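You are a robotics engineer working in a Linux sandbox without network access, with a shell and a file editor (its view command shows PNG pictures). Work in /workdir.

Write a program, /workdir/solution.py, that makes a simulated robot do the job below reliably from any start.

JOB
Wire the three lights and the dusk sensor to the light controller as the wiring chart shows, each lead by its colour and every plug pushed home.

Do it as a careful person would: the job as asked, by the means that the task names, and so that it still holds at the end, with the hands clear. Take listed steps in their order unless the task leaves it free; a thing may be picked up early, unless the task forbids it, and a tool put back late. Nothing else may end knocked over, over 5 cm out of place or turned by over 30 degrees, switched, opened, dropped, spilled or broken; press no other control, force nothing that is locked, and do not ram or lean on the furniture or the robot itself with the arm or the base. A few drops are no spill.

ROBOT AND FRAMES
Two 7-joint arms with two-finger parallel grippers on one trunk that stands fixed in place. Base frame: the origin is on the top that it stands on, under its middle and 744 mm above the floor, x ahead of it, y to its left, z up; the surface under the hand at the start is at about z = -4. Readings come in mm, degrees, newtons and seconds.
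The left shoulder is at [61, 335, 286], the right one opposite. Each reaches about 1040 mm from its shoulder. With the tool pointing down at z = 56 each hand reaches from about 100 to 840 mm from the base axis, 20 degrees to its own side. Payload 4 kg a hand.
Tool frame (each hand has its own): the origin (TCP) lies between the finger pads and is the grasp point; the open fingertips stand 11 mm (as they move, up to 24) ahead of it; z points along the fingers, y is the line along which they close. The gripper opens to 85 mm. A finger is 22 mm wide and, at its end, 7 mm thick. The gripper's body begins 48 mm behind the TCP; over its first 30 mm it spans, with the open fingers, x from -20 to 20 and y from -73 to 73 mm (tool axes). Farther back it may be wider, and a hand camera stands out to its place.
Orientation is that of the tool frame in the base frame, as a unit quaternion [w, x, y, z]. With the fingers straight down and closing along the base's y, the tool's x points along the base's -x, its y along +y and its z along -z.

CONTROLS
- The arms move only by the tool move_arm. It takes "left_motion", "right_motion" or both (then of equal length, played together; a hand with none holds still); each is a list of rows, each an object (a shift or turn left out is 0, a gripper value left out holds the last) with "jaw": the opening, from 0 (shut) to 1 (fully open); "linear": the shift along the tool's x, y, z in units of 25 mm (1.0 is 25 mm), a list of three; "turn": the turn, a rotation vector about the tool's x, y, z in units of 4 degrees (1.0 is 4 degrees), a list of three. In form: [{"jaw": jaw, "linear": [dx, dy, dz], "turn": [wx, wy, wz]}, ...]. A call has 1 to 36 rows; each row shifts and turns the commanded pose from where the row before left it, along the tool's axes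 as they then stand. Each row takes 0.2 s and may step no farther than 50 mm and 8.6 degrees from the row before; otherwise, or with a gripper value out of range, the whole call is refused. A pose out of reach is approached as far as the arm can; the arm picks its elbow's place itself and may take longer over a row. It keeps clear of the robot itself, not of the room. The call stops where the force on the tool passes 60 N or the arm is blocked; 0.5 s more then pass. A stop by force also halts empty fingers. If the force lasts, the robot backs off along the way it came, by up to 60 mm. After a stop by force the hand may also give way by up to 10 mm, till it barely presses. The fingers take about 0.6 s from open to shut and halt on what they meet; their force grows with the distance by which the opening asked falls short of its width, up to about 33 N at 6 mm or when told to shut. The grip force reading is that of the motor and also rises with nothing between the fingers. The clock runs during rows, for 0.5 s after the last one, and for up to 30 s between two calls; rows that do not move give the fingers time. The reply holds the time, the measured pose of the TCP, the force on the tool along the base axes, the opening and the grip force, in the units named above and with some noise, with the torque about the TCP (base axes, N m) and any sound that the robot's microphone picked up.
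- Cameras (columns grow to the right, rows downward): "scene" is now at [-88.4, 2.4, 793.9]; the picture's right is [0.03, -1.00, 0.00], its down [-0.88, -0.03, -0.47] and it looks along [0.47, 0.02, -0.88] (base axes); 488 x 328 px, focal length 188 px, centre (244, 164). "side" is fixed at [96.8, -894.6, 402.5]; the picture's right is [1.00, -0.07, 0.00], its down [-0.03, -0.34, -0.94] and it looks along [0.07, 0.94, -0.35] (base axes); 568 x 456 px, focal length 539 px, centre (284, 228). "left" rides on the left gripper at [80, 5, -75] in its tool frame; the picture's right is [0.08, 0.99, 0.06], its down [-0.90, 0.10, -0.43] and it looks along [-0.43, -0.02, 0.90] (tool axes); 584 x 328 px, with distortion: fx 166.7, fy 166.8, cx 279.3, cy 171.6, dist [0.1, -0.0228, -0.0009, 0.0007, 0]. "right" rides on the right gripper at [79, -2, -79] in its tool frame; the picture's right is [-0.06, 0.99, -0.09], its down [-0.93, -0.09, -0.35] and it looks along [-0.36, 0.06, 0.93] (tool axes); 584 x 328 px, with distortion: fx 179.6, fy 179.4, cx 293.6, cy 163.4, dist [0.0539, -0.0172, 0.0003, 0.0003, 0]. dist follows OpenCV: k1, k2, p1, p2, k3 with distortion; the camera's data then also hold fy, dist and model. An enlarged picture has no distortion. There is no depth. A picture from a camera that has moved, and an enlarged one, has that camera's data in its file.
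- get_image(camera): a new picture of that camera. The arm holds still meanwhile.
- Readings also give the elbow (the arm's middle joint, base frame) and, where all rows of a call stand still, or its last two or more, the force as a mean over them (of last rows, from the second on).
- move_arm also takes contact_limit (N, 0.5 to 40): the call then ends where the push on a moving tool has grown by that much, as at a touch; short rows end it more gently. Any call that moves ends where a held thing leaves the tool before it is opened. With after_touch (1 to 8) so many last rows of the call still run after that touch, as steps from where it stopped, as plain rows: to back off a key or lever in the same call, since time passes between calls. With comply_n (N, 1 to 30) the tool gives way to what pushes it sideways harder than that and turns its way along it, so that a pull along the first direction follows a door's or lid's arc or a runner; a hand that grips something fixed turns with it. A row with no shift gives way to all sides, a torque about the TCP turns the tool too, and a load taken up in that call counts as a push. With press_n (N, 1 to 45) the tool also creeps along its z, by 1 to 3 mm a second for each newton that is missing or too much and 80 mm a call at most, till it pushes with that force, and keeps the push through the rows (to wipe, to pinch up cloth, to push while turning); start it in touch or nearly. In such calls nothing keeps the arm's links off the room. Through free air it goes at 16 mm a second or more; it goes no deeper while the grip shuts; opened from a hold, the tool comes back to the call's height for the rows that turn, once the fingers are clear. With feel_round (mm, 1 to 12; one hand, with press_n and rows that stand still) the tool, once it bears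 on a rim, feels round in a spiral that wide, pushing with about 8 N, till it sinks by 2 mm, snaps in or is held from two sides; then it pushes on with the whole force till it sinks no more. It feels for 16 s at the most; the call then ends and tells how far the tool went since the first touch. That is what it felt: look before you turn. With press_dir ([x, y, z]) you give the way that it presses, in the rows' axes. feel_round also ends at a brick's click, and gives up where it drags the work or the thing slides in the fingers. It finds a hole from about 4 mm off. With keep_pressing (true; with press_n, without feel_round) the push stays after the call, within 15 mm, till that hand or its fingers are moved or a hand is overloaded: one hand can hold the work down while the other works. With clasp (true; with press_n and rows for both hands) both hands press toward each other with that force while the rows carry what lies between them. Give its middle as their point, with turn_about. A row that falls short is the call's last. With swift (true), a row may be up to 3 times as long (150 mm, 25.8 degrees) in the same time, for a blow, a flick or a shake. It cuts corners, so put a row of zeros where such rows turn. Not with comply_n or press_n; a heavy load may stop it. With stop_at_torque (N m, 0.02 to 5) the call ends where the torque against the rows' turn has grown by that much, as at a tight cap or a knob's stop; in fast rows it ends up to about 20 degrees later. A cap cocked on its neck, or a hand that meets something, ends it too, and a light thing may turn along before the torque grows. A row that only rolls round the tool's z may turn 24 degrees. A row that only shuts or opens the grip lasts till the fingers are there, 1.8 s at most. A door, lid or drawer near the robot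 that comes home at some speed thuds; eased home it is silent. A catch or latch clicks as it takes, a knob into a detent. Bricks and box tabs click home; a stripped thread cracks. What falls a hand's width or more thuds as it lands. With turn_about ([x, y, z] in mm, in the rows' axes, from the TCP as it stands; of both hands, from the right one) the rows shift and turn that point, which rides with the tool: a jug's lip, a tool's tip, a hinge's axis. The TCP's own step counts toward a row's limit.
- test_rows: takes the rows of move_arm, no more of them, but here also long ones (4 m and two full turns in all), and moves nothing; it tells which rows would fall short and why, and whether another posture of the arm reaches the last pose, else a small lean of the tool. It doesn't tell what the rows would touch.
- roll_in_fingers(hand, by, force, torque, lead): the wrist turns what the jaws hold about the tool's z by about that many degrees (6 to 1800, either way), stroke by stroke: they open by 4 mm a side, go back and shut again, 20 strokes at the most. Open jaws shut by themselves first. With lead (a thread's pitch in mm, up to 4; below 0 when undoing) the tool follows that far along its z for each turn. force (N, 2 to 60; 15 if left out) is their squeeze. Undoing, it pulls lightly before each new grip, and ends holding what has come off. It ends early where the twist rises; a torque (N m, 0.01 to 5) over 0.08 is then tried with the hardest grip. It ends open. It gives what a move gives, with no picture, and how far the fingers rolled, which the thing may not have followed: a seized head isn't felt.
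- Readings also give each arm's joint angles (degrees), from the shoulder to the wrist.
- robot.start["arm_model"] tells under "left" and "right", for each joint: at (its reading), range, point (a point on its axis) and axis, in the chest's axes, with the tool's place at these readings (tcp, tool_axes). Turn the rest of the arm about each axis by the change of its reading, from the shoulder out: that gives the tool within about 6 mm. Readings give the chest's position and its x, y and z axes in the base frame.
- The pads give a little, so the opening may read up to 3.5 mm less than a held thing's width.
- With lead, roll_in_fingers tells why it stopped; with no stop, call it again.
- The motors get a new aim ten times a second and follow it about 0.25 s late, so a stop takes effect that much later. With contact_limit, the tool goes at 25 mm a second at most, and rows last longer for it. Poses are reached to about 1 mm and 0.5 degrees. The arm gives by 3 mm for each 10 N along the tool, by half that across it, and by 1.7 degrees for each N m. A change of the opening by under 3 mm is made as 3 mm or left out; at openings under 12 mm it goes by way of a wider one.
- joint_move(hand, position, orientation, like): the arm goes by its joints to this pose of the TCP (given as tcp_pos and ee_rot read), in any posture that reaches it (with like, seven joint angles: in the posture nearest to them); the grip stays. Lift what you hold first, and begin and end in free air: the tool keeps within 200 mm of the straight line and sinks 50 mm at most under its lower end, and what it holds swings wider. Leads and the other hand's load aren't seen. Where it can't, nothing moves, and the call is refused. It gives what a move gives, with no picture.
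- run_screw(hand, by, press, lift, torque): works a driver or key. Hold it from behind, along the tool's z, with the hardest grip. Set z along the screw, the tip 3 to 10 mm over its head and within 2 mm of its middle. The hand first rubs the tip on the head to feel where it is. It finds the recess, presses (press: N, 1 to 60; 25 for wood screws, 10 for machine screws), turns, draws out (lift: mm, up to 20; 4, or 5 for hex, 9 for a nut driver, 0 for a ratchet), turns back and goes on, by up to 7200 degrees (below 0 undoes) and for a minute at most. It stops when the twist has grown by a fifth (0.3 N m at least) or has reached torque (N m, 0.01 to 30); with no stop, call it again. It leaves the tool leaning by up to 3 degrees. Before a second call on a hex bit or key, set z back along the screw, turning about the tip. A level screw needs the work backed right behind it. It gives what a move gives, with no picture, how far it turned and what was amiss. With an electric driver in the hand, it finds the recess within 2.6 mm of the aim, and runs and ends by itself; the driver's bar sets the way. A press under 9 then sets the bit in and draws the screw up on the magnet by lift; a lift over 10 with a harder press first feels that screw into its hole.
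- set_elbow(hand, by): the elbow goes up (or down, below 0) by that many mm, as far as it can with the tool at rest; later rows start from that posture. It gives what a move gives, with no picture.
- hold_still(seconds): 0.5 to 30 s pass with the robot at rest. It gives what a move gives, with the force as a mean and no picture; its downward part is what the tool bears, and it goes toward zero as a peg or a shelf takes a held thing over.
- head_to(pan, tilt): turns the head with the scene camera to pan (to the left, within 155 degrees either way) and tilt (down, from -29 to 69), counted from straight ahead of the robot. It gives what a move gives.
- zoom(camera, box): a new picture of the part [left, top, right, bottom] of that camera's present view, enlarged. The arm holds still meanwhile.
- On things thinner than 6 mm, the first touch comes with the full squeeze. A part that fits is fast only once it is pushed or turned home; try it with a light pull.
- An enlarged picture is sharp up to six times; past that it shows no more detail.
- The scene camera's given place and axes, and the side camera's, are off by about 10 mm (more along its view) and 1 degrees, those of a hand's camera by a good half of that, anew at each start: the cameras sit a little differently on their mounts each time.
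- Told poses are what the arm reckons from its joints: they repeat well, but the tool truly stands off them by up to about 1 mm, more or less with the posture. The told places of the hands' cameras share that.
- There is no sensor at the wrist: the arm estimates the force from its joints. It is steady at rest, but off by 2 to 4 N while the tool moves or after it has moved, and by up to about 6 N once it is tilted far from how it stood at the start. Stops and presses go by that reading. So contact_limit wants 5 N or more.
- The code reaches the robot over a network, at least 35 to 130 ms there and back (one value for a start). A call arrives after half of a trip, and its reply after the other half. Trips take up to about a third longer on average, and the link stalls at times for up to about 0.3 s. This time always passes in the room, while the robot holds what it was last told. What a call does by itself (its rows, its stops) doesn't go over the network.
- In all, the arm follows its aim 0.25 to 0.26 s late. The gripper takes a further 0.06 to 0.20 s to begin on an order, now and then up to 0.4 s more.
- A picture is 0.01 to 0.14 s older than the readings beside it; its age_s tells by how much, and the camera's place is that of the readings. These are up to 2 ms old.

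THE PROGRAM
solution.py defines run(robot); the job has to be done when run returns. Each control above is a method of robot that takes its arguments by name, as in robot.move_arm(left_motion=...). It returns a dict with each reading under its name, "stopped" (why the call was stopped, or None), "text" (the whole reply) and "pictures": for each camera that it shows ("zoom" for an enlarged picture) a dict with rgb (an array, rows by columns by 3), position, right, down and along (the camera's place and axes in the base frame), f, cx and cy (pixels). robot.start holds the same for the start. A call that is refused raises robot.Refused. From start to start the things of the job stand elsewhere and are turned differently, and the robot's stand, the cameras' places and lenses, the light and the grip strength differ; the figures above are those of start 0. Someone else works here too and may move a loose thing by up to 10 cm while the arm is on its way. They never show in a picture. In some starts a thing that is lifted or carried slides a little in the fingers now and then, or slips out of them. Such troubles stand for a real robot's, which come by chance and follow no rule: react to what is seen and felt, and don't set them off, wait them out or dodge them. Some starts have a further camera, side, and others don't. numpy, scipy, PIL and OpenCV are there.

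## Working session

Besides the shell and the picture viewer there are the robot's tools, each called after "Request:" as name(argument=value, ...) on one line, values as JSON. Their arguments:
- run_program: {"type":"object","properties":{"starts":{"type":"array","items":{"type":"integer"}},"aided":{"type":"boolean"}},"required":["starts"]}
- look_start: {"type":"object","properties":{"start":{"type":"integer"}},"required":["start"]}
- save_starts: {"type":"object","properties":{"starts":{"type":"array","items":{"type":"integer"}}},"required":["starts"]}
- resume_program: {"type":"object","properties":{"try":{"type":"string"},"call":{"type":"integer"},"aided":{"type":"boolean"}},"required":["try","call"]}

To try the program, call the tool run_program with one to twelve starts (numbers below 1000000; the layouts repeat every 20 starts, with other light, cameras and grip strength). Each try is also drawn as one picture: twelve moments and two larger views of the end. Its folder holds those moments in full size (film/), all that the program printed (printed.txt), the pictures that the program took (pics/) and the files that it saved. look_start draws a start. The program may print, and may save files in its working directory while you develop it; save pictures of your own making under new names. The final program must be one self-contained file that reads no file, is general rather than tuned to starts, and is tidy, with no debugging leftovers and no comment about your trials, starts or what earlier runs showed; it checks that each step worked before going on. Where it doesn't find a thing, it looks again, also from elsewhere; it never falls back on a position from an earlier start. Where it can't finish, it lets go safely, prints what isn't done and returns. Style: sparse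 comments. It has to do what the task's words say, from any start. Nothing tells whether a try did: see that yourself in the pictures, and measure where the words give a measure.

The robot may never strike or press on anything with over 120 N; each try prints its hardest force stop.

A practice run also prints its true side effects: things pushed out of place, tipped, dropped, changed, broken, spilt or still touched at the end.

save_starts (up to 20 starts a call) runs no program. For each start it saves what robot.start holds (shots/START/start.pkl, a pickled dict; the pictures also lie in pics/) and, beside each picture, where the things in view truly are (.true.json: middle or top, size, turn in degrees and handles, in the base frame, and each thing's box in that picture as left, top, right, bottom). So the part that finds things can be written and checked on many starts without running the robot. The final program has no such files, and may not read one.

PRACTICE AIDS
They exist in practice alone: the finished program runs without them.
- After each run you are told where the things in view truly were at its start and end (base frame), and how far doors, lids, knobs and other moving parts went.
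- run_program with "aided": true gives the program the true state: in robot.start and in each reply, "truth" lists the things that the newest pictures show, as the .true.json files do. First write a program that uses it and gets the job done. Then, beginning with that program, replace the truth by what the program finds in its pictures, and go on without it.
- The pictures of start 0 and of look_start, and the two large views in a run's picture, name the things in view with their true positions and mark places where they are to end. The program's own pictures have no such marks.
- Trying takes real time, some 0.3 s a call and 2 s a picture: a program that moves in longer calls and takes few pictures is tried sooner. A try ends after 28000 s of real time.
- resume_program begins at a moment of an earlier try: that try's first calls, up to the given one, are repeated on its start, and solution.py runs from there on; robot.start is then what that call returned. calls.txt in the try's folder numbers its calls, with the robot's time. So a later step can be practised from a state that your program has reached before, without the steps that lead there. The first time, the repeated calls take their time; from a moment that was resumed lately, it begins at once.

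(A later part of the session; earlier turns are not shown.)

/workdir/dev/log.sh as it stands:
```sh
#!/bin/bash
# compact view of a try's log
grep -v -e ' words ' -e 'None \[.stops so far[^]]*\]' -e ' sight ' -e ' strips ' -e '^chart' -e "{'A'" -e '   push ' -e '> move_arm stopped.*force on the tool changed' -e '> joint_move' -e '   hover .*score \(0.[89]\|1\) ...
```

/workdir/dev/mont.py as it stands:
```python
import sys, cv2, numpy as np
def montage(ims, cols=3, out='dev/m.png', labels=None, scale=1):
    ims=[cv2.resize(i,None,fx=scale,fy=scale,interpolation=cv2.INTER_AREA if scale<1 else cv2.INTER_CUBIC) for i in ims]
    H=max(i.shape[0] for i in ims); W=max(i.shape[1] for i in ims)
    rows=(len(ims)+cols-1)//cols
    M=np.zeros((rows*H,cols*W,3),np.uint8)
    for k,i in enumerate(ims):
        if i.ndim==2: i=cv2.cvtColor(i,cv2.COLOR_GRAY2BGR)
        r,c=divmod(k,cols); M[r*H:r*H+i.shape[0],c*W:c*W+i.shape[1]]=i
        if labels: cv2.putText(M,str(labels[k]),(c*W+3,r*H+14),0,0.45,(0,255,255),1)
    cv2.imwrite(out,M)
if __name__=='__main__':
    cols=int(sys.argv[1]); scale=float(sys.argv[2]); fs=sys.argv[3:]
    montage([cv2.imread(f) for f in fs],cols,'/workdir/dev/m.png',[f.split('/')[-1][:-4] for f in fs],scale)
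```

```bash
cd /workdir; R=$(ls -d runs/*_start231 | tail -1); echo $R; bash dev/log.sh ${R#runs/}; python3 dev/mont.py 2 0.6 $R/*map.jpg
```

```text
runs/023_start231
[11] stray red 70.54 70.54
[11] stray blue 152.33 152.33
[15] stray yellow 18.57 20.37
[15] stray white 0.0 0.0
[16] clear white 378 [-203 -36] > [-109 93] w181 l t0F l-6 c48 n9 h64
the left hand was stopped:  touch
[48] stray red 70.54 70.54
[48] stray blue 152.33 152.33
[53] stray yellow 19.4 24.1
[53] stray white 51.48 51.48
```

View /workdir/dev/m.png

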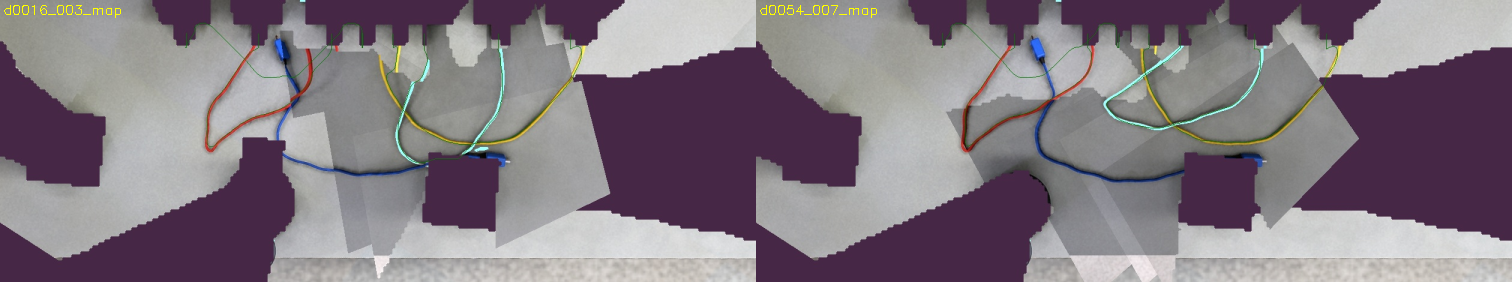

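```bash
cd /workdir && ls && wc -l src/*.py && cat src/i_plans.py
```

```text
dev
pics
runs
shots
solution.py
src
start0
    93 src/a_base.py
   101 src/b_view.py
    99 src/c_chart.py
   130 src/d_sockets.py
   247 src/e_leads.py
   142 src/f_space.py
   359 src/g_arm.py
   128 src/h_site.py
   307 src/i_plans.py
   439 src/j_job.py
  2045 total
# ---------------------------------------------------------------- planning moves

@dataclass
class End:
    """An end of a lead: its loose plug if that was seen, the cord's run from it, and where wired leads lie on that."""
    colour: str
    socket: str
    partner: str
    plug: Plug
    run: np.ndarray
    covers: np.ndarray
    wrapped: float

    def snag(self, k, goals, paid_out=0):
        """How far a lead on top is dragged along when the run's point k is taken to a goal."""
        run, arc = self.run, arc_lengths(self.run)
        onward = goals[..., None, :] - run[self.covers]
        back = unit(run[np.where(self.covers < k, 0, -1)] - run[self.covers])
        free = np.abs(arc[self.covers] - arc[k]) + paid_out
        return (np.minimum((onward * back).sum(-1), length(onward) - free + 70) * (free > -35)).max(-1, initial=0)


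@dataclass
class Move:
    """Tool poses and postures, from hovering over a thing to the end of its way; grip is the tool in the thing's frame."""
    arm: Arm
    grip: tuple
    poses: list
    cost: float
    postures: np.ndarray
    plug: Plug = None

    @property
    def spot(self):
        return compose(self.poses[1], inverse(self.grip))[0]


def grip_on(thickness, tilt, flip, lean=0):
    """A grip from above, tilted back and leaning aside, with the fingers' lowest corner just over the table."""
    R = spin(X, lean) @ spin(Y, -tilt) @ DOWN @ spin(Z, flip)
    corner = np.abs(R[2, :2]) @ [11, thickness / 2 + 11]
    return (1.6 + corner - thickness / 2) * Z - finger_reach(thickness) * R[:, 2], R


def hovering(pose):
    """The pose drawn back so that the hand's camera sees past the fingers."""
    return pose[0] + pose[1] @ [-25, 0, -90], pose[1]


def sweep(keys, grip, step):
    """Tool poses that take a held thing through keys of place, yaw and roll."""
    keys = np.array(keys)
    counts = np.maximum(length(np.diff(keys[:, :3], axis=0)), 3 * length(np.diff(keys[:, 3:], axis=0))) // step + 2
    states = np.vstack([keys[:1]] + [np.linspace(a, b, int(count))[1:] for a, b, count in zip(keys, keys[1:], counts)])
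    return compose((states[:, :3], spin(Z, states[:, 3]) @ spin(X, states[:, 4])), grip)


class Planner:
    """Works out moves that both keep clear of everything and suit one of the arms."""

    def __init__(self, site):
        self.site, self.rig = site, site.rig
        self.random = np.random.default_rng(0)
        self.litter, self.shunned, self.pads, self.known = [], [], {}, {}

    def avoid(self, plugs):
        self.litter = [(plug.middle, plug.turn.T, plug.width * np.array([1.2, 0.5, 0.5]) - 4) for plug in plugs]
        self.known = {}

    def setbacks(self, point):
        """How many moves that began about here have failed."""
        return sum(length(point - spot) < 20 for spot in self.shunned)

    def clearance(self, p, R):
        room = self.rig.room
        return self.rig.hand_clearance(p, R, 28, Space(room.balls, room.boxes + self.litter)).min()

    def fetching(self, keys, grip, whim=0):
        """The move that takes a thing through the keys and leaves it, or None."""
        ends = sweep(keys[:1], grip, 15), sweep(keys[-1:], grip, 15)
        parts = *ends, *map(hovering, ends), sweep(keys, grip, 15)
        arms = [arm for arm in self.rig.arms.values() if all(arm.kin.spans(*part) for part in parts)]
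        if not arms or any(self.clearance(*part) < 3 for part in parts):
            return None
        poses = list(zip(*sweep(keys, grip, 46)))
        poses = [hovering(poses[0]), *poses, hovering(poses[-1])]
        move = min((Move(arm, grip, poses, *arm.thread(poses)) for arm in arms), key=lambda move: move.cost + whim * self.random.random())
        return move if move.cost < 130 + whim else None

    def touching(self, table):
        """A move down to a bare spot of the table."""
        spots = self.site.bench.at(*np.mgrid[-260:-50:20, -300:301:20]).reshape(-1, 3)
        bare = np.minimum(table.elbow_room(None, spots), table.read(ndimage.distance_transform_edt(table.seen), spots))
        bare = np.min([bare] + [length(spots - plug.middle) - 20 for plug in table.plugs], 0)
        for spot, yaw in itertools.product(sorted(spots[bare > 24], key=lambda spot: length(spot - self.site.bench.at(-130))), (0, 90, 270)):
            if move := self.fetching([[*spot + 8 * Z, heading(self.site.bench.inward) + yaw, 0]], grip_on(0, 0, 0)):
                return move
        raise Trouble('no bare spot of the table is in reach')

    def crossings(self, arm, start, end, grip, room, anchor):
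        """Yields keys from one to another that stay in front of the fittings, off the stand and within the cord's reach."""
        bench = self.site.bench
        lane = -50 - min(length((end - start)[:2]) / 5, 40)
        for rise in np.linspace(0, 1, 200) ** 0.6 * 400:
            spread = min(rise / 140, 1)
            shares = np.sort(np.clip([[0.25], [0.75]] + spread * self.random.normal(0, [0.25, 0.7, 0.7], (2, 3)), 0, 1), 0)
            vias = start + shares[:, [0, 0, 0, 1, 2]] * (end - start)
            vias[:, :3] -= np.maximum(bench.local(vias[:, :3])[:, :1] - lane, 0) * bench.inward
            vias += spread * self.random.normal(0, [35, 35, 0, 10, 10], (2, 5))
            vias[:, 2] += rise * self.random.random() * self.random.uniform(0.5, 1, 2)
            keys = [start, *vias, end]
            p, R = sweep(keys, grip, 15)
            track = compose((p, R), inverse(grip))[0]
            if (arm.kin.spans(p, R) and bench.local(track)[:, 0].max() < max(bench.local(start[:3])[0] + 1, -25)
                    and (anchor is None or length(track - anchor).max() < max(length(track[0] - anchor) + 5, 420))
                    and not self.site.wrap_length(track) and self.rig.stand.distance(track * [1, 1, 0] + 80 * Z).min() > 12
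                    and self.clearance(p, R) > room):
                yield keys

    def entries(self, name, grip, lean):
        """The ways into a socket with a grip, the plug being rolled about its pin: roll, room, arm and keys."""
        socket, width = self.site.sockets[name], self.site.width
        for roll in range(-65, 66, 5):
            seat, gate = (np.array([*socket.at(-back), heading(socket.inward), roll - lean]) for back in (width, 1.6 * width + 9))
            over = gate + [*spin(socket.inward, roll) @ (32 * Z), 0, 0]
            way = sweep([over, gate, seat, over], grip, 20)
            arms = [arm for arm in self.rig.arms.values() if arm.kin.spans(*way)]
            if arms and (room := self.clearance(*way)) > 0.5:
                yield from ((roll, room, arm, [over, gate, seat]) for arm in arms)

    def suits(self, arm, keys, grip):
        """Whether an arm has postures for a short way."""
        way = arm.hand, np.array(keys).tobytes(), grip[1].tobytes()
        if way not in self.known:
            self.known[way] = np.isfinite(arm.thread(list(zip(*sweep(keys, grip, 46))))[0])
        return self.known[way]

    def plugging(self, end, whim):
        """A move that takes a plug to just in front of its socket, or None."""
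        plug, socket, partner = end.plug, self.site.sockets[end.socket], self.site.seated.get(end.partner)
        # The plug is turned the way that leaves the cord in an open loop.
        outward = heading(socket.inward) + 90 * np.sign(-socket.local(self.site.sockets[end.partner].origin)[1])
        first = np.array([*plug.middle, outward + wrap(heading(plug.pin) - outward), 0])
        lifted = first + [0, 0, 45, 0, 0]
        options = []
        for tilt, flip, lean in itertools.product(range(0, 41, 5), (0, 180), (0, -8, 8)):
            grip, shape = grip_on(self.site.width, tilt, flip, lean), (end.socket, tilt, flip, lean)
            rise = sweep([first, lifted], grip, 46)
            arms = [arm for arm in self.rig.arms.values() if arm.kin.spans(*rise) and arm.kin.spans(*hovering(rise))]
            if arms and (below := min(self.clearance(*rise), self.clearance(*hovering(rise)))) > 2:
                if shape not in self.known:
                    self.known[shape] = list(self.entries(end.socket, grip, lean))
                for roll, room, arm, entry in self.known[shape]:
                    penalty = abs(tilt - 22) + flip / 6 + 0.6 * abs(roll) + 5 * abs(lean) + 12 * max(5 - room, 5 - below, 0)
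                    options += [(penalty + whim * self.random.random(), arm, flip, grip, min(room, below), entry)] * (arm in arms)
        best, tries = None, Counter()
        for penalty, arm, flip, grip, room, entry in sorted(options, key=lambda option: option[0]):
            kind = arm.hand, flip, entry[0][4] // 20
            if tries.total() > 20 or best and best.cost < penalty + 25 + 10 * tries.total():
                break
            if tries[kind] < 4 and self.suits(arm, [first, lifted], grip) and self.suits(arm, entry, grip):
                tries[kind] += 1
                for keys in itertools.islice(self.crossings(arm, lifted, entry[0], grip, min(room - 0.1, 8), partner and partner.tail), 3):
                    poses = list(zip(*sweep([first, *keys, *entry[1:]], grip, 46)))
                    poses.insert(0, hovering(poses[0]))
                    cost, postures = arm.thread(poses)
                    if cost + penalty < (best.cost if best else np.inf):
                        best = Move(arm, grip, poses[:-1], cost + penalty, postures[:-1], plug)
                        break
        return best

    def plugging_cost(self, end, place, yaw):
        plug = Plug(end.colour, np.append(place[:2], self.rig.table + self.site.width / 2), spin(Z, yaw), self.site.width)
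        move = self.plugging(replace(end, plug=plug), 0)
        return min(move.cost, 200) if move else np.inf

    def launch_pads(self, end):
        """Places and yaws on the table from which a plug can be taken to its socket."""
        bench, key = self.site.bench, (end.socket, *self.site.seated)
        if key not in self.pads:
            spots = itertools.product(bench.at(*np.mgrid[-240:-79:80, -450:451:75]).reshape(-1, 3), heading(bench.inward) + np.arange(0, 360, 45))
            self.pads[key] = np.array([(*place, yaw) for place, yaw in spots if self.plugging_cost(end, place, yaw) < np.inf])
            dbg('  pads', end.socket, len(self.pads[key]))
        return self.pads[key]

    def holds(self, end, table):
        """Places along a lead where it can be taken, each with its worth and with the plug there, if any."""
        run, arc, seated = end.run, arc_lengths(end.run), self.site.seated
        free = ndimage.minimum_filter1d(table.elbow_room(end.colour, run), 9)
        free = np.min([free] + [length(run - plug.middle) - 32 for plug in table.plugs], 0)
        plain = ndimage.maximum_filter1d(table.distance([end.colour], run), 7) < 4
        lying = (arc >= 150 * (end.socket in seated)) & (arc < arc[-1] - 150 * (end.partner in seated))
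        holds = [(k, free[k], None) for k in np.flatnonzero(plain & (free > 8) & lying)[::4]]
        holds += [(k, table.elbow_room(end.colour, run[k]) - 10, plug)
                  for k in (0, len(run) - 1) for plug in table.plugs if length(plug.middle - run[k]) < 8]
        return [(k, 5 * min(room, 18) - 150 * self.setbacks(run[k]), plug) for k, room, plug in holds if arc[k] >= 1.1 * end.wrapped]

    def pulls(self, end, k, table, whim):
        """Ways to draw a lead from a place on it: worth, goal, swing, and where the plug then lies and points."""
        site, run, arc = self.site, end.run, arc_lengths(end.run)
        along, socket = unit(np.gradient(run, axis=0) * [1, 1, 0]), site.sockets[end.socket]
        choices = range(-120, 121, 15) if k else range(0, 360, 15), (60, 110, 170, 240, 320), (0,) if k else range(-135, 136, 45)
        turn, far, swing = np.array(list(itertools.product(*choices))).T
        goals = run[k] + far[:, None] * apply(spin(Z, turn), along[k])
        # The plug follows the cord's run until the cord is straight.
        bend = np.searchsorted(arc, end.wrapped) if end.wrapped else max(k - 25, 0)
        gain, behind = length(goals - run[bend]) - (arc[k] - arc[bend]), unit((run[bend] - goals) * [1, 1, 0])
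        reached, following = np.minimum(np.searchsorted(arc, gain), len(run) - 1), (gain < arc[bend])[:, None]
        places = np.where(following, run[reached], goals + arc[k] * behind)
        if k:
            swing = np.clip(wrap(heading(-behind.T) - heading(along[k])), -70, 70)
        yaws = heading(np.where(following, -along[reached], behind).T) if k else heading(-along[0]) + swing
        paid_out = np.where(end.covers < k, -gain[:, None], np.maximum(cdist(goals, run[end.covers]) - arc[end.covers] + arc[k], 0))
        worth = (np.where(gain < 1.2 * end.wrapped, gain - 1.2 * end.wrapped - 200, self.openness(places))
                 + 1.5 * np.minimum(table.elbow_room(end.colour, places), 40) - 0.15 * (far + arc[k]) - 0.3 * np.abs(swing)
                 - 8 * np.minimum(end.snag(k, goals), 40) - np.minimum(end.snag(0, socket.at(-35), paid_out), 100)
                 - 0.1 * length(places - socket.at(-130)) - site.overhang(goals) + whim * self.random.random(len(far)))
        allowed = (site.bench.local(goals)[:, 0] < -65) & (site.overhang(goals) < 35) & (gain > 35)
        if end.partner in site.seated:
            allowed &= length(goals - run[-1]) < max(arc[-1], 480) - arc[k] - 50
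        else:
            # A cord is stiff enough to push its other plug along.
            rest = run[-1] - run[k]
            pushed = goals + apply(spin(Z, swing), rest) if length(rest) < 200 else run[-1] + np.outer(np.maximum((goals - run[k]) @ unit(rest), 0), unit(rest))
            allowed &= site.overhang(pushed) <= max(site.overhang(run[-1]), 35)
        return zip(*[part[allowed] for part in (worth, goals, swing, places, yaws)])

    def towing(self, end, k, handle, goal, swing, grips, whim):
        """The move that takes a lead from a place on it to a goal, or None; grips keeps those found for each place."""
        if not end.wrapped and self.site.wrap_length(np.linspace(end.run[k], goal, 20)):
            return None
        first = np.array([*end.run[k], heading(handle.pin if handle else np.gradient(end.run, axis=0)[k]), 0])
        keys = [first, first + [0, 0, 45, 0, 0], *[[*goal + up * Z, first[3] + swing, 0] for up in (45, 12)]]
        if k not in grips:
            grips[k] = self.grips_at(first, handle)
        move = next(filter(None, (self.fetching(keys, grip, whim) for grip in grips[k])), None)
        return move and replace(move, plug=handle)

    def best_draw(self, end, options, whim):
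        """The best of the draws that can be made, and whether the plug can be plugged in after it."""
        best, top, sequels, grips, tries = (None, False), -np.inf, {}, {}, Counter()
        for worth, k, handle, goal, swing, place, yaw in sorted(options, key=lambda option: -option[0]):
            if worth < top + 45 or len(sequels) > 60:
                break
            move = tries[k] < (150 if handle else 25) and self.towing(end, k, handle, goal, swing, grips, whim)
            if not move:
                tries[k] += 1
                continue
            cell = tuple(np.round([*place[:2] / 50, yaw / 30]))
            if cell not in sequels:
                sequels[cell] = self.plugging_cost(end, place, yaw)
            worth -= 0.6 * min(sequels[cell], 300)
            if worth > top:
                best, top = (move, sequels[cell] < np.inf), worth
                dbg_note = ('draw', end.colour, end.socket, 'at', int(arc_lengths(end.run)[k]), 'P' if handle else 'C', self.site.bench.local(end.run[k])[:2].round(), '>', self.site.bench.local(goal)[:2].round(), 'swing', int(swing), 'worth', int(worth), 'to', self.site.bench.local(place)[:2].round(), 'then', int(min(sequels[cell], 300)), 'snag', int(end.snag(k, goal)), dbg_move(move), len(sequels))
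        dbg(*dbg_note) if best[0] else 0
        return best

    def drawing(self, end, table, whim):
        """A move that takes the lead by its cord or by a plug and leaves this end easier to plug in, or None."""
        options = [(worth + gain, k, handle, *pull) for k, worth, handle in self.holds(end, table) for gain, *pull in self.pulls(end, k, table, whim)]
        move, ready = self.best_draw(end, options, whim)
        if ready or not move or end.wrapped:
            return move
        pads = self.launch_pads(end)
        if not len(pads):
            return None
        lacks = [(length(pads[:, :3] - place) + np.abs(wrap(pads[:, 3] - yaw))).min() for *_, place, yaw in options]
        return self.best_draw(end, [(worth - 1.5 * lack, *rest) for (worth, *rest), lack in zip(options, lacks)], whim)[0]

    def clearing(self, end, table, rims, whim):
        """A move that takes up a wired lead's slack so that it no longer reaches the rims, or None."""
        run, arc, options = end.run, arc_lengths(end.run), []
        steps = np.vstack([spin(Z, np.arange(0, 360, 20)) @ (far * X) for far in (30, 55, 85, 120, 160)])
        anchors = np.searchsorted(arc, [45, arc[-1] - 45])
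        for k, worth, _ in self.holds(end, table):
            goals, spans = run[k] + steps, np.abs(arc[anchors] - arc[k])
            shortfall = (cdist(goals, rims)[..., None] + cdist(rims, run[anchors]) - spans).min((1, 2))
            worths = (worth + 3 * np.minimum(shortfall, 60) - 0.3 * length(steps) - 2 * end.snag(k, goals)
                      + whim * self.random.random(len(goals)))
            allowed = (cdist(goals, run[anchors]) < spans - 8).all(1) & (self.site.bench.local(goals)[:, 0] < -65)
            options += [(worth, k, goal) for worth, goal in zip(worths[allowed], goals[allowed])]
        grips = {}
        for worth, k, goal in sorted(options, key=lambda option: -option[0])[:400]:
            if move := self.towing(end, k, None, goal, 0, grips, whim):
                dbg('clear', end.colour, int(arc[k]), self.site.bench.local(run[k])[:2].round(), '>', self.site.bench.local(goal)[:2].round(), 'worth', int(worth), dbg_move(move))
                return move
        return None

    def openness(self, places):
        """How free and how well seen places on the table are; zero at best."""
        rig = self.rig
        lacks = [140 - rig.stand.distance(places + 80 * Z), 1.6 * (self.site.bench.local(places)[:, 0] + 100),
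                 0.15 * (320 - cdist(places, rig.posts[:2]).min(1)), 30 * rig.space(*HANDS).hides(rig.head.position, places),
                 2 * self.site.overhang(places)]
        return -np.maximum(lacks, 0).sum(0)

    def grips_at(self, key, plug):
        """A few grips by which an arm can lift a plug, or the cord, from a place."""
        shapes = itertools.product(*([(0, 15, -15, 30), (0, 180), (0, -8, 8, -16, 16, -24, 24)] if plug else [(0,), (0, 180), (0, -6, 6)]))
        grips = []
        for shape in sorted(shapes, key=lambda shape: abs(shape[0]) + 2 * abs(shape[2])):
            grip = grip_on(self.site.width if plug else 6, *shape)
            rise = [key, key + [0, 0, 45, 0, 0]]
            if len(grips) < 4 and abs(shape[0]) + 2 * abs(shape[2]) < 50 and self.clearance(*sweep(rise, grip, 46)) >= 3:
                grips += [grip] * any(self.suits(arm, rise, grip) for arm in self.rig.arms.values())
        return grips
```

```bash
cd /workdir && cat src/j_job.py | head -420
```

```text
# ---------------------------------------------------------------- the job

class Job:
    """Looks at the table, makes the most promising move and looks again, until all is wired."""

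    def __init__(self, site):
        self.site, self.rig, self.planner = site, site.rig, Planner(site)
        self.efforts, self.drawn = Counter(), None

    def park(self):
        for arm in self.rig.arms.values():
            attempt(arm.park)

    def peer(self, point):
        """Brings a hand's camera to see a point that is hidden from the head, and gives its name."""
        post = min(self.rig.posts, key=lambda post: length(post - point))
        away = unit((point - post) * [1, 1, 0])
        point = point + away * max(75 - length((point - post)[:2]), 0)
        for arm in sorted(self.rig.arms.values(), key=lambda arm: length(arm.foot - point)):
            if attempt(arm.view_from, point[None], point + 260 * Z + 110 * away, Z):
                return arm.hand
        raise Trouble('no hand can look there')

    def photograph(self, table, camera, points, times):
        rig = self.rig
        eye, blinds = rig.eye(camera), rig.arms[camera].blinds() if camera in HANDS else rig.space(*HANDS)
        views = [rig.true(view) for view in rig.tiles(camera, eye.project(points[~blinds.hides(eye.position, points)]), times)]
        if not views:
            raise Trouble('the table is not in view')
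        dbg_views(self, views, blinds)
        table.add(views, blinds, self.site.width)

    def search(self, table, spot):
        points = table.points(20)
        self.photograph(table, self.peer(spot + 15 * Z), points[length(points - spot) < 190], 2.2)

    def overview(self):
        self.park()
        table = TableMap(self.site.bench, 40, 430, 630)
        self.photograph(table, 'scene', table.points(20), 4)
        return table

    def covers(self, colour, run, table):
        """Where a run passes under the cords and plugs that are plugged in."""
        wired = [plug for plug in self.site.seated.values() if plug.colour != colour]
        covers = [table.underpasses(colour, run, {plug.colour for plug in wired})]
        for plug in wired:
            inward, left, _ = Frame(plug.middle, plug.pin).local(run).T
            covers.append(np.flatnonzero((inward[1:] > -60) & (left[1:] * left[:-1] < 0)))
        return np.concatenate(covers)

    def ends_of(self, colour, table):
        site = self.site
        names = sorted(site.chart[colour], key=lambda name: (name not in site.seated, site.bench.local(site.sockets[name].origin)[1]))
        plugs = [site.seated[name] for name in names if name in site.seated]
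        # The trace of a wired lead must not cut across between its plugs.
        barrier = [(plugs[0].middle + plugs[1].middle) / 2 + step * plugs[0].pin for step in (-25, 25)] if len(plugs) == 2 else []
        plugs = (plugs + [plug for plug in table.plugs if plug.colour == colour])[:2]
        run = table.trace(colour, np.vstack([self.rig.posts, *barrier]), *[plug.tail for plug in plugs])
        bodies = [plug.at(np.linspace(0, -1.5, 8)[:, None] * X) for plug in plugs]
        run = np.vstack([*bodies[:1], run, *[body[::-1] for body in bodies[1:]]])
        if len(run) < 9:
            raise Trouble(f'the {colour} cord cannot be followed')
        if names[0] not in site.seated and (run[0] - run[-1]) @ site.bench.left > 0:
            names.reverse()
        return [End(colour, *names[::way], plug, run[::way], self.covers(colour, run[::way], table), site.wrap_length(run[::way]))
                for way, plug in zip((1, -1), plugs + [None, None])]

    def loose_ends(self, table):
        """The ends still to be plugged in; the hands look for those that the head does not see."""
        searched, empty = [], set(self.site.sockets) - set(self.site.seated)
        while True:
            ends, spots = [], []
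            for colour in COLOURS:
                try:
                    if empty & set(self.site.chart[colour]):
                        ends += [end for end in self.ends_of(colour, table) if end.socket in empty]
                except Trouble as trouble:
                    print(trouble)
                    spots += [self.site.bench.at(-150, left) for left in (400, -400, 0)]
            spots = [end.run[0] + 30 * unit(end.run[0] - end.run[6]) for end in ends if not end.plug] + spots
            spots = [spot for spot in spots if all(length(spot - other) > 70 for other in searched)]
            if not spots or len(searched) == 4:
                self.park()
                table.plugs = [end.plug for end in ends if end.plug]
                dbg_state(self, table, ends)
                return ends
            searched.append(spots[0])
            attempt(self.search, table, spots[0])

    def touch_down(self, arm, depth):
        """Lowers the fingers till they touch, and gives the TCP's place there."""
        if not arm.slide(arm.aim[0] - depth * Z, step=1, contact_limit=6):
            raise Trouble('the table was not felt')
        return arm.pose[0]

    def feel_table(self):
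        table = self.overview()
        self.site.width = np.median([plug.width - 0.3 for plug in table.plugs] + [self.site.width])
        move = self.planner.touching(table)
        arm, bench = move.arm, self.site.bench
        arm.travel(move.postures[0], move.poses[0])
        try:
            arm.open_to(16)
            arm.ease(move.poses[1])
            height = self.touch_down(arm, 26)[2] - finger_reach(arm.gap)
        finally:
            arm.slide(*move.poses[0])
        dbg('table', height, 'width', self.site.width, [t['centre'][2] - t['size'][0] / 2 for t in _TRUTH.get('now', []) if 'plug' in t['name']])
        self.rig.table = bench.origin[2] = height
        self.site.furnish()

    def close_look(self, move, opening):
        """Hovers over the thing to be taken and maps the table round it."""
        arm = move.arm
        arm.travel(move.postures[0], move.poses[0])
        arm.open_to(opening)
        view = self.rig.true(self.rig.look(arm.hand, around(move.spot, 50)))
        table = TableMap(Frame(np.append(move.spot[:2], self.rig.table), X), 60, 60, 60)
        table.add([view], arm.blinds(), self.site.width)
        return view, table

    def lower_onto(self, arm, pose):
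        if self.planner.clearance(*pose) < 0:
            raise Trouble('there is no room for the fingers')
        arm.slide(pose[0] + 45 * Z, pose[1])
        if arm.slide(pose[0] + 20 * Z, contact_limit=8) or length(arm.pose[0] - arm.aim[0]) > 3:
            raise Trouble(f'the {arm.hand} hand does not get down there')

    def sight_plug(self, move):
        """The plug as seen from near by, and whether another cord lies where the fingers go."""
        colour = move.plug.colour
        view, table = self.close_look(move, self.site.width + 12)
        near = [plug for plug in table.plugs if plug.colour == colour and length(plug.middle - move.spot) < 25 and plug.pin @ move.plug.pin > 0.8]
        guess = replace(near[0] if near else move.plug, width=self.site.width)
        flat = table.elbow_room(colour, guess.at(np.linspace(-2, 1.5, 8)[:, None] * X)).min() > 9
        plug = measure_plug(view, guess, (1.5, 1.5, 0.5, 1, 1, 3, 0.5) if flat else (2, 2, 2, 6, 3, 3, 0.15))
        dbg_plug('hover', view, plug, move.plug)
        if plug.score < 0.55 or filling(view, plug) < 0.6:
            raise Trouble(f'the {colour} plug is not where it was')
        self.site.width = plug.width if flat else self.site.width
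        top = plug.at([(x, y, 0.5) for x in np.arange(-0.9, 1, 0.1) for y in (-0.35, 0, 0.35)] + [(x, 0, 0.2) for x in np.arange(-1.6, 1.5, 0.1)])
        flanks = plug.at(grid(-0.35 * Z, X, Y, np.arange(-1, 1, 0.2), np.arange(-1.1, 1.2, 0.2)))
        beside = sum(table.distance([other], flanks).min() < 2 for other in COLOURS if other != colour)
        dbg('  beside', beside, table.elbow_room(colour, view.on_plane(view.project(top), table.frame.origin)).min())
        if beside > 1 or beside and table.elbow_room(colour, view.on_plane(view.project(top), table.frame.origin)).min() < 0.5:
            raise Trouble(f'a cord lies over the {colour} plug')
        return plug, beside

    def take_plug(self, move):
        """Grips the plug, above any cord beside it, and gives the tool's pose in the plug's frame."""
        arm, lean = move.arm, abs(move.grip[1][2, 1])
        plug, crowded = self.sight_plug(move)
        p, R = compose((plug.middle, spin(Z, heading(plug.pin))), move.grip)
        opening = self.site.width + 7.5 + 14 * lean
        arm.open_to(opening)
        self.lower_onto(arm, (p, R))
        for lift in (max(self.rig.table + 4.5 + plug.width / 2 - plug.middle[2], 1),) if crowded else (0, 3.5):
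            arm.open_to(opening)
            if arm.slide(p + lift * Z, step=2, contact_limit=6):
                arm.slide(arm.pose[0] + 1.5 * Z)
                if crowded:
                    raise Trouble(f'something lies against the {plug.colour} plug')
            if length(arm.pose[0] - p - lift * Z) > 4:
                break
            arm.open_to(0)
            dbg('  grip', lift, arm.gap, arm.force, arm.pose[0] - p)
            if -2 < arm.gap - self.site.width < 2.3 + 8 * lean:
                return compose(inverse(plug.pose), arm.pose)
        raise Trouble(f'the {plug.colour} plug was not gripped well')

    def take_cord(self, move, colour):
        arm, spot, R = move.arm, move.spot, move.poses[1][1]
        view, table = self.close_look(move, 16)
        dbg_image('cord', view.rgb)
        cord = table.points(1)[table.cords[colour]]
        if not len(cord) or length(cord - spot).min() > 15:
            raise Trouble(f'the {colour} cord is not where it was')
        cord = cord[length(cord - cord[length(cord - spot).argmin()]) < 14]
        if table.elbow_room(colour, cord).min() < 4.5:
            raise Trouble(f'another cord lies against the {colour} one')
        along = np.linalg.svd(cord - cord.mean(0))[2][0]
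        swing = spin(Z, wrap(2 * (heading(along) - heading(R[:, 0]))) / 2)
        self.lower_onto(arm, (cord.mean(0) + swing @ (move.poses[1][0] - spot), swing @ R))
        arm.slide(arm.aim[0] - 14 * Z, step=3, contact_limit=6)
        arm.slide(self.touch_down(arm, 16) + 0.8 * Z)
        arm.open_to(0)
        dbg('  cord grip', arm.gap, arm.force, arm.pose[0][2] - self.rig.table - 24)
        if not 0.6 < arm.gap < 6.5:
            raise Trouble(f'the {colour} cord was not gripped well')

    def sight_grip(self, arm, end, grip):
        """The tool's pose in the frame of the held plug, and the socket's hole, as the hand's camera sees them."""
        socket, (p, R) = self.site.sockets[end.socket], inverse(grip)
        pin, left = unit(R[:, 0] * [1, 0, 1]), Y * np.sign(R[1, 1])
        guess = Plug(end.colour, *compose(arm.pose, (p * [1, 0, 1], np.column_stack([pin, left, np.cross(pin, left)]))), self.site.width)
        view = self.rig.true(self.rig.look(arm.hand, np.vstack([around(guess.middle, 32), around(socket.origin, 9)])))
        for spread in (1, 3):
            plug = measure_plug(view, guess, (0.6 * spread, 0.7, 0.6 * spread, 3, 1.2 * spread, 1, 0.15))
            dbg_plug('held', view, plug, guess)
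            if plug.score > 0.68:
                return compose(inverse(plug.pose), arm.pose), hole_near(view, socket)
        if self.rig.room.hides(view.position, guess.at([(-1.6, 0, 0), (0, -0.7, 0), (0, 0.7, 0), (1.2, 0, 0)])).any():
            return compose(inverse(guess.pose), arm.pose), socket.origin
        raise Trouble(f'the {end.colour} plug sits badly in the fingers')

    def push_home(self, arm, seat, inward, feel):
        """Pushes, giving way sideways, till the plug has snapped in and bears on the front; tells whether it does."""
        rig, calm = self.rig, arm.force
        snaps, limit, way = rig.heard.count('snap'), 45, (inward @ seat[1]).tolist()
        arm.slide(seat[0] - 10 * inward, step=4, contact_limit=8)
        if feel:
            arm.rows([{}] * 3, press_n=15, press_dir=way, feel_round=4)
        for _ in range(24):
            force = arm.force - calm
            push, short = -force @ inward, (seat[0] - arm.pose[0]) @ inward
            dbg('  push', push, 'short', short, 'F', force + push * inward, 'turn', angle_between(seat[1], arm.pose[1]))
            if rig.heard.count('snap') > snaps:
                limit = min(limit, push + 5)
            if push > limit or push > 14 + 8 * feel and short > 0.6 * self.site.width or short < -5:
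                break
            aside = force + push * inward
            give = unit(aside) * np.clip(0.6 * (length(aside) - 1.5), 0, 3)
            if arm.slide(arm.aim[0] + 3.5 * inward + give, seat[1] @ arm.pose[1].T @ arm.aim[1], step=2.5):
                arm.rows([{}] * 12, press_n=float(np.clip(limit, 10, 45)), press_dir=way)
                break
        short = (seat[0] - arm.pose[0]) @ inward
        dbg('  pushed', push, 'short', short, 'snap', rig.heard.count('snap') - snaps, 'off', (arm.pose[0] - seat[0]) @ np.array([np.cross(Z, inward), Z]).T)
        arm.slide(*arm.pose, step=8)
        return short < 4.5 if rig.heard.count('snap') > snaps else abs(short) < 0.5

    def insert(self, end, move, grip):
        arm, inward = move.arm, self.site.sockets[end.socket].inward
        gate, turn = compose(move.poses[-1], inverse(move.grip))
        for feel in (False, True, True):
            arm.ease(compose((gate - 7 * turn[:, 2], turn), grip))
            grip, hole = self.sight_grip(arm, end, grip)
            home = Plug(end.colour, hole - self.site.width * inward, turn, self.site.width)
            seat = compose(home.pose, grip)
            if self.planner.clearance(*seat) < -1 or angle_between(grip[1], move.grip[1]) > 20:
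                raise Trouble(f'the {end.colour} plug has slid too far in the fingers')
            arm.ease((seat[0] - 17 * inward, seat[1]))
            if self.push_home(arm, seat, inward, feel):
                self.site.seated[end.socket] = home
                return
            for _ in range(8):
                if (seat[0] - arm.pose[0]) @ inward < 14:
                    arm.slide(arm.aim[0] - 7 * inward, step=4)
        raise Trouble(f'the {end.colour} plug does not go into {end.socket}')

    def set_down(self, move):
        """Takes a held plug back along its way to where there is room, and lowers it."""
        arm = move.arm
        reached = min(range(1, len(move.poses)), key=lambda k: length(move.poses[k][0] - arm.pose[0]) + angle_between(move.poses[k][1], arm.pose[1]))
        for k in range(reached - 1, 1, -1):
            p, R = move.poses[k]
            arm.slide(p, R)
            low = np.append(p[:2], move.poses[1][0][2] + 6)
            if self.planner.clearance(np.linspace(low, p, 5), R) > 22 or k == 2:
                arm.slide(low, contact_limit=6)
                return

    def let_go(self, arm):
        """Opens the fingers and draws them off by the way that has most room."""
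        arm.open_to(self.site.width + 11)
        p, R = arm.pose
        rise = self.rig.table + 100 - p[2]
        if rise > 5:
            upright = unit(Z - R[:, 1] * R[2, 1])
            ways = [np.linspace(p, p + max(rise, 30) * spin(R[:, 1], lean) @ upright, 6)[1:] for lean in (0, -15, 15, -30, 30)]
            way = max(ways, key=lambda way: min(self.planner.clearance(way, R), 8) + min(self.planner.clearance(way[-1], R), 25) / 5)
            arm.slide(way[-1], R, contact_limit=15)
        for twist in (25, -25, 50, -50):
            if not any(arm.get_clear() for _ in range(4) if arm.pose[0][2] < self.rig.table + 270):
                return
            self.shake_off(arm, twist)

    def shake_off(self, arm, twist):
        """Gives slack to a loop that has caught on the fingers, so that it drops off."""
        p, R = arm.pose
        dbg('shake', p, arm.force)
        toward = unit(unit(arm.force) - 0.2 * Z)
        for far in (160, 120, 80, 40):
            low = p + far * toward
            low[2] = max(low[2], self.rig.table + 45)
            if min(self.planner.clearance(np.linspace(p, low, 8), R), self.planner.clearance(low, R @ spin(Z, twist))) > 12:
                arm.slide(low, contact_limit=12)
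                arm.open_to(48)
                arm.slide(arm.aim[0], R @ spin(Z, twist), contact_limit=9)
                arm.open_to(self.site.width)
                arm.slide(arm.aim[0], R, contact_limit=9)
                return

    def plug_in(self, end, move):
        self.planner.shunned.append(move.spot)
        grip = self.take_plug(move)
        if not self.efforts[end.socket]:
            self.planner.shunned.pop()
        try:
            move.arm.follow(move.poses[2:], move.postures[2:-1])
            self.insert(end, move, grip)
        except Trouble:
            if move.arm.gap > 2:
                attempt(self.set_down, move)
            raise
        self.planner.shunned.clear()
        print(f'{end.colour} is in {end.socket}')

    def draw_out(self, end, move):
        self.planner.shunned.append(move.spot)
        if move.plug:
            self.take_plug(move)
        else:
            self.take_cord(move, end.colour)
        self.drawn = end.socket
        move.arm.follow(move.poses[2:-1], move.postures[2:-2])
        self.planner.shunned.pop()
        move.arm.slide(move.poses[-2][0] - 6 * Z, move.poses[-2][1], step=4, contact_limit=7)

    def precedence(self, end, ends, table):
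        """A lead that is begun comes first, then one that needs room, lies on top and buries no plug; of its ends, the one that pulls."""
        site = self.site
        names, others = site.chart[end.colour], [other for other in ends if other.colour != end.colour]
        buried = 0
        for other in others:
            plug, far, home = np.array([site.sockets[name].local(np.array([*other.run[[0, -1]], site.sockets[other.socket].origin]))
                                        for name in names]).transpose(1, 2, 0)
            buried += ((plug[0] > -130) & (np.abs(plug[1]) < 65) | (plug[1] * far[1] < 0) & (plug[1] * home[1] < 0)).any()
        covered = len(table.underpasses(end.colour, end.run, {other.colour for other in others}))
        lead = (6 * (end.partner in site.seated or self.drawn in names) + 3 * (end.wrapped > 0) - buried - min(covered, 2)
                - 0.7 * sum(self.efforts[name] for name in names))
        pull = length(site.sockets[end.socket].origin - end.run[-1]) - length(end.run[0] - end.run[-1])
        dbg('  rank', end.colour, end.socket, buried, covered, lead, pull)
        return lead, end.colour, (-pull if end.wrapped else pull) + 150 * (end.socket == self.drawn)

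    def next_move(self, end, table):
        """What to do about an end: the step and its move, which is None if there is none."""
        planner, efforts = self.planner, self.efforts[end.socket]
        whim = 30 * min(efforts, 4)
        planner.avoid(plug for plug in table.plugs if plug is not end.plug)
        direct = end.plug and not end.wrapped and not planner.setbacks(end.plug.middle) and planner.plugging(end, whim)
        dbg('  snag', end.socket, end.snag(0, self.site.sockets[end.socket].at(-35)), bool(direct))
        if direct and end.snag(0, self.site.sockets[end.socket].at(-35)) < 40 + 15 * efforts ** 2:
            return self.plug_in, direct
        planner.avoid(plug for plug in table.plugs if plug.colour != end.colour)
        draw = planner.drawing(end, table, whim)
        return (self.draw_out, draw) if draw else (self.plug_in, direct)

    def advance(self):
        """Makes one move."""
        table = self.overview()
        ends = self.loose_ends(table)
        for end in sorted(ends, key=lambda end: self.precedence(end, ends, table), reverse=True):
            step, move = self.next_move(end, table)
            dbg('try', end.colour, end.socket, 'plug' if step == self.plug_in else 'draw', dbg_move(move))
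            if move:
                attempt(step, end, move)
                self.efforts[end.socket] += end.socket not in self.site.seated
                self.let_go(move.arm)
                self.site.furnish()
                return
        self.planner.shunned.clear()
        raise Trouble('no move was found')

    def looks_home(self, home, camera):
        view = self.rig.true(self.rig.look(camera, around(home.middle, 45)))
        plug = measure_plug(view, home, (1.5, 0.7, 0.2, 2, 0.5, 0.5, 0.2))
        dbg_plug('seat', view, plug, home)
        return plug.score > 0.4 and filling(view, plug) > 0.5 and (home.middle - plug.middle) @ home.pin < 3.5

    def check_seat(self, name):
        """Looks whether a plug is still home in its socket, from near by if the head leaves a doubt."""
        rig, home = self.rig, self.site.seated[name]
        hidden = rig.space(*HANDS).hides(rig.eye('scene').position, np.array([home.middle, home.tail]) + 13 * Z).any()
        if (hidden or not self.looks_home(home, 'scene')) and not self.looks_home(home, self.peer(home.middle + 13 * Z)):
            del self.site.seated[name]
            self.site.furnish()
            raise Trouble(f'the plug in {name} is not home')

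    def strays(self, table):
        """The wired leads that lie against the robot's stand."""
        stand, searched, strays = self.rig.stand, [], []
        for colour in COLOURS:
            run = self.ends_of(colour, table)[0].run
            for spot in sorted(run[(stand.distance(run) < 25) | (stand.distance(run) < 70) & ~table.read(table.seen, run)], key=stand.distance):
                if all(length(spot - other) > 110 for other in searched):
                    searched.append(spot)
                    attempt(self.search, table, spot)
            end = self.ends_of(colour, table)[0]
            dbg('  stray', colour, stand.distance(run).min(), stand.distance(end.run).min())
            if stand.distance(end.run).min() < 8:
                strays.append(end)
        self.park()
        dbg_map(table, [], [self.ends_of(colour, table)[0].run for colour in COLOURS])
        return strays

    def tidy(self):
        """Lays the wired leads clear of the robot."""
        for tries in range(8):
            table = self.overview()
            strays = self.strays(table)
            if not strays:
                return
            points, table.plugs = table.points(8), []
            rims = points[np.abs(self.rig.stand.distance(points) - 5) < 4]
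            self.planner.avoid([])
            end = strays[tries % len(strays)]
            if move := self.planner.clearing(end, table, rims, 15 * tries):
                attempt(self.draw_out, end, move)
                self.let_go(move.arm)
        raise Trouble('a lead may still lie against the robot')

    def wire(self):
        seated = self.site.seated
        if not any(attempt(self.feel_table) for _ in range(3)):
            raise Trouble("the table's height is not known")
        idle = 0
        for _ in range(40):
            self.rig.heard = ''
            idle = 0 if attempt(self.advance) else idle + 1
```

```bash
cd /workdir && cat src/j_job.py | tail -n +421
```

```text
            if len(seated) == 8:
                attempt(self.tidy)
            if len(seated) == 8 or 'pop' in self.rig.heard:
                for name in list(seated):
                    self.park()
                    attempt(self.check_seat, name)
            if len(seated) == 8 or idle == 3:
                return


def run(robot):
    site = Site(Rig(robot))
    job = Job(site)
    if attempt(site.survey) or attempt(site.survey):
        attempt(job.wire)
    job.park()
    missing = [name for name in LETTERS + DEVICES if name not in site.seated]
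    print('not done: no plug in ' + ', '.join(missing) if missing else 'done: all eight plugs are home')
    dbg_end(site)
```

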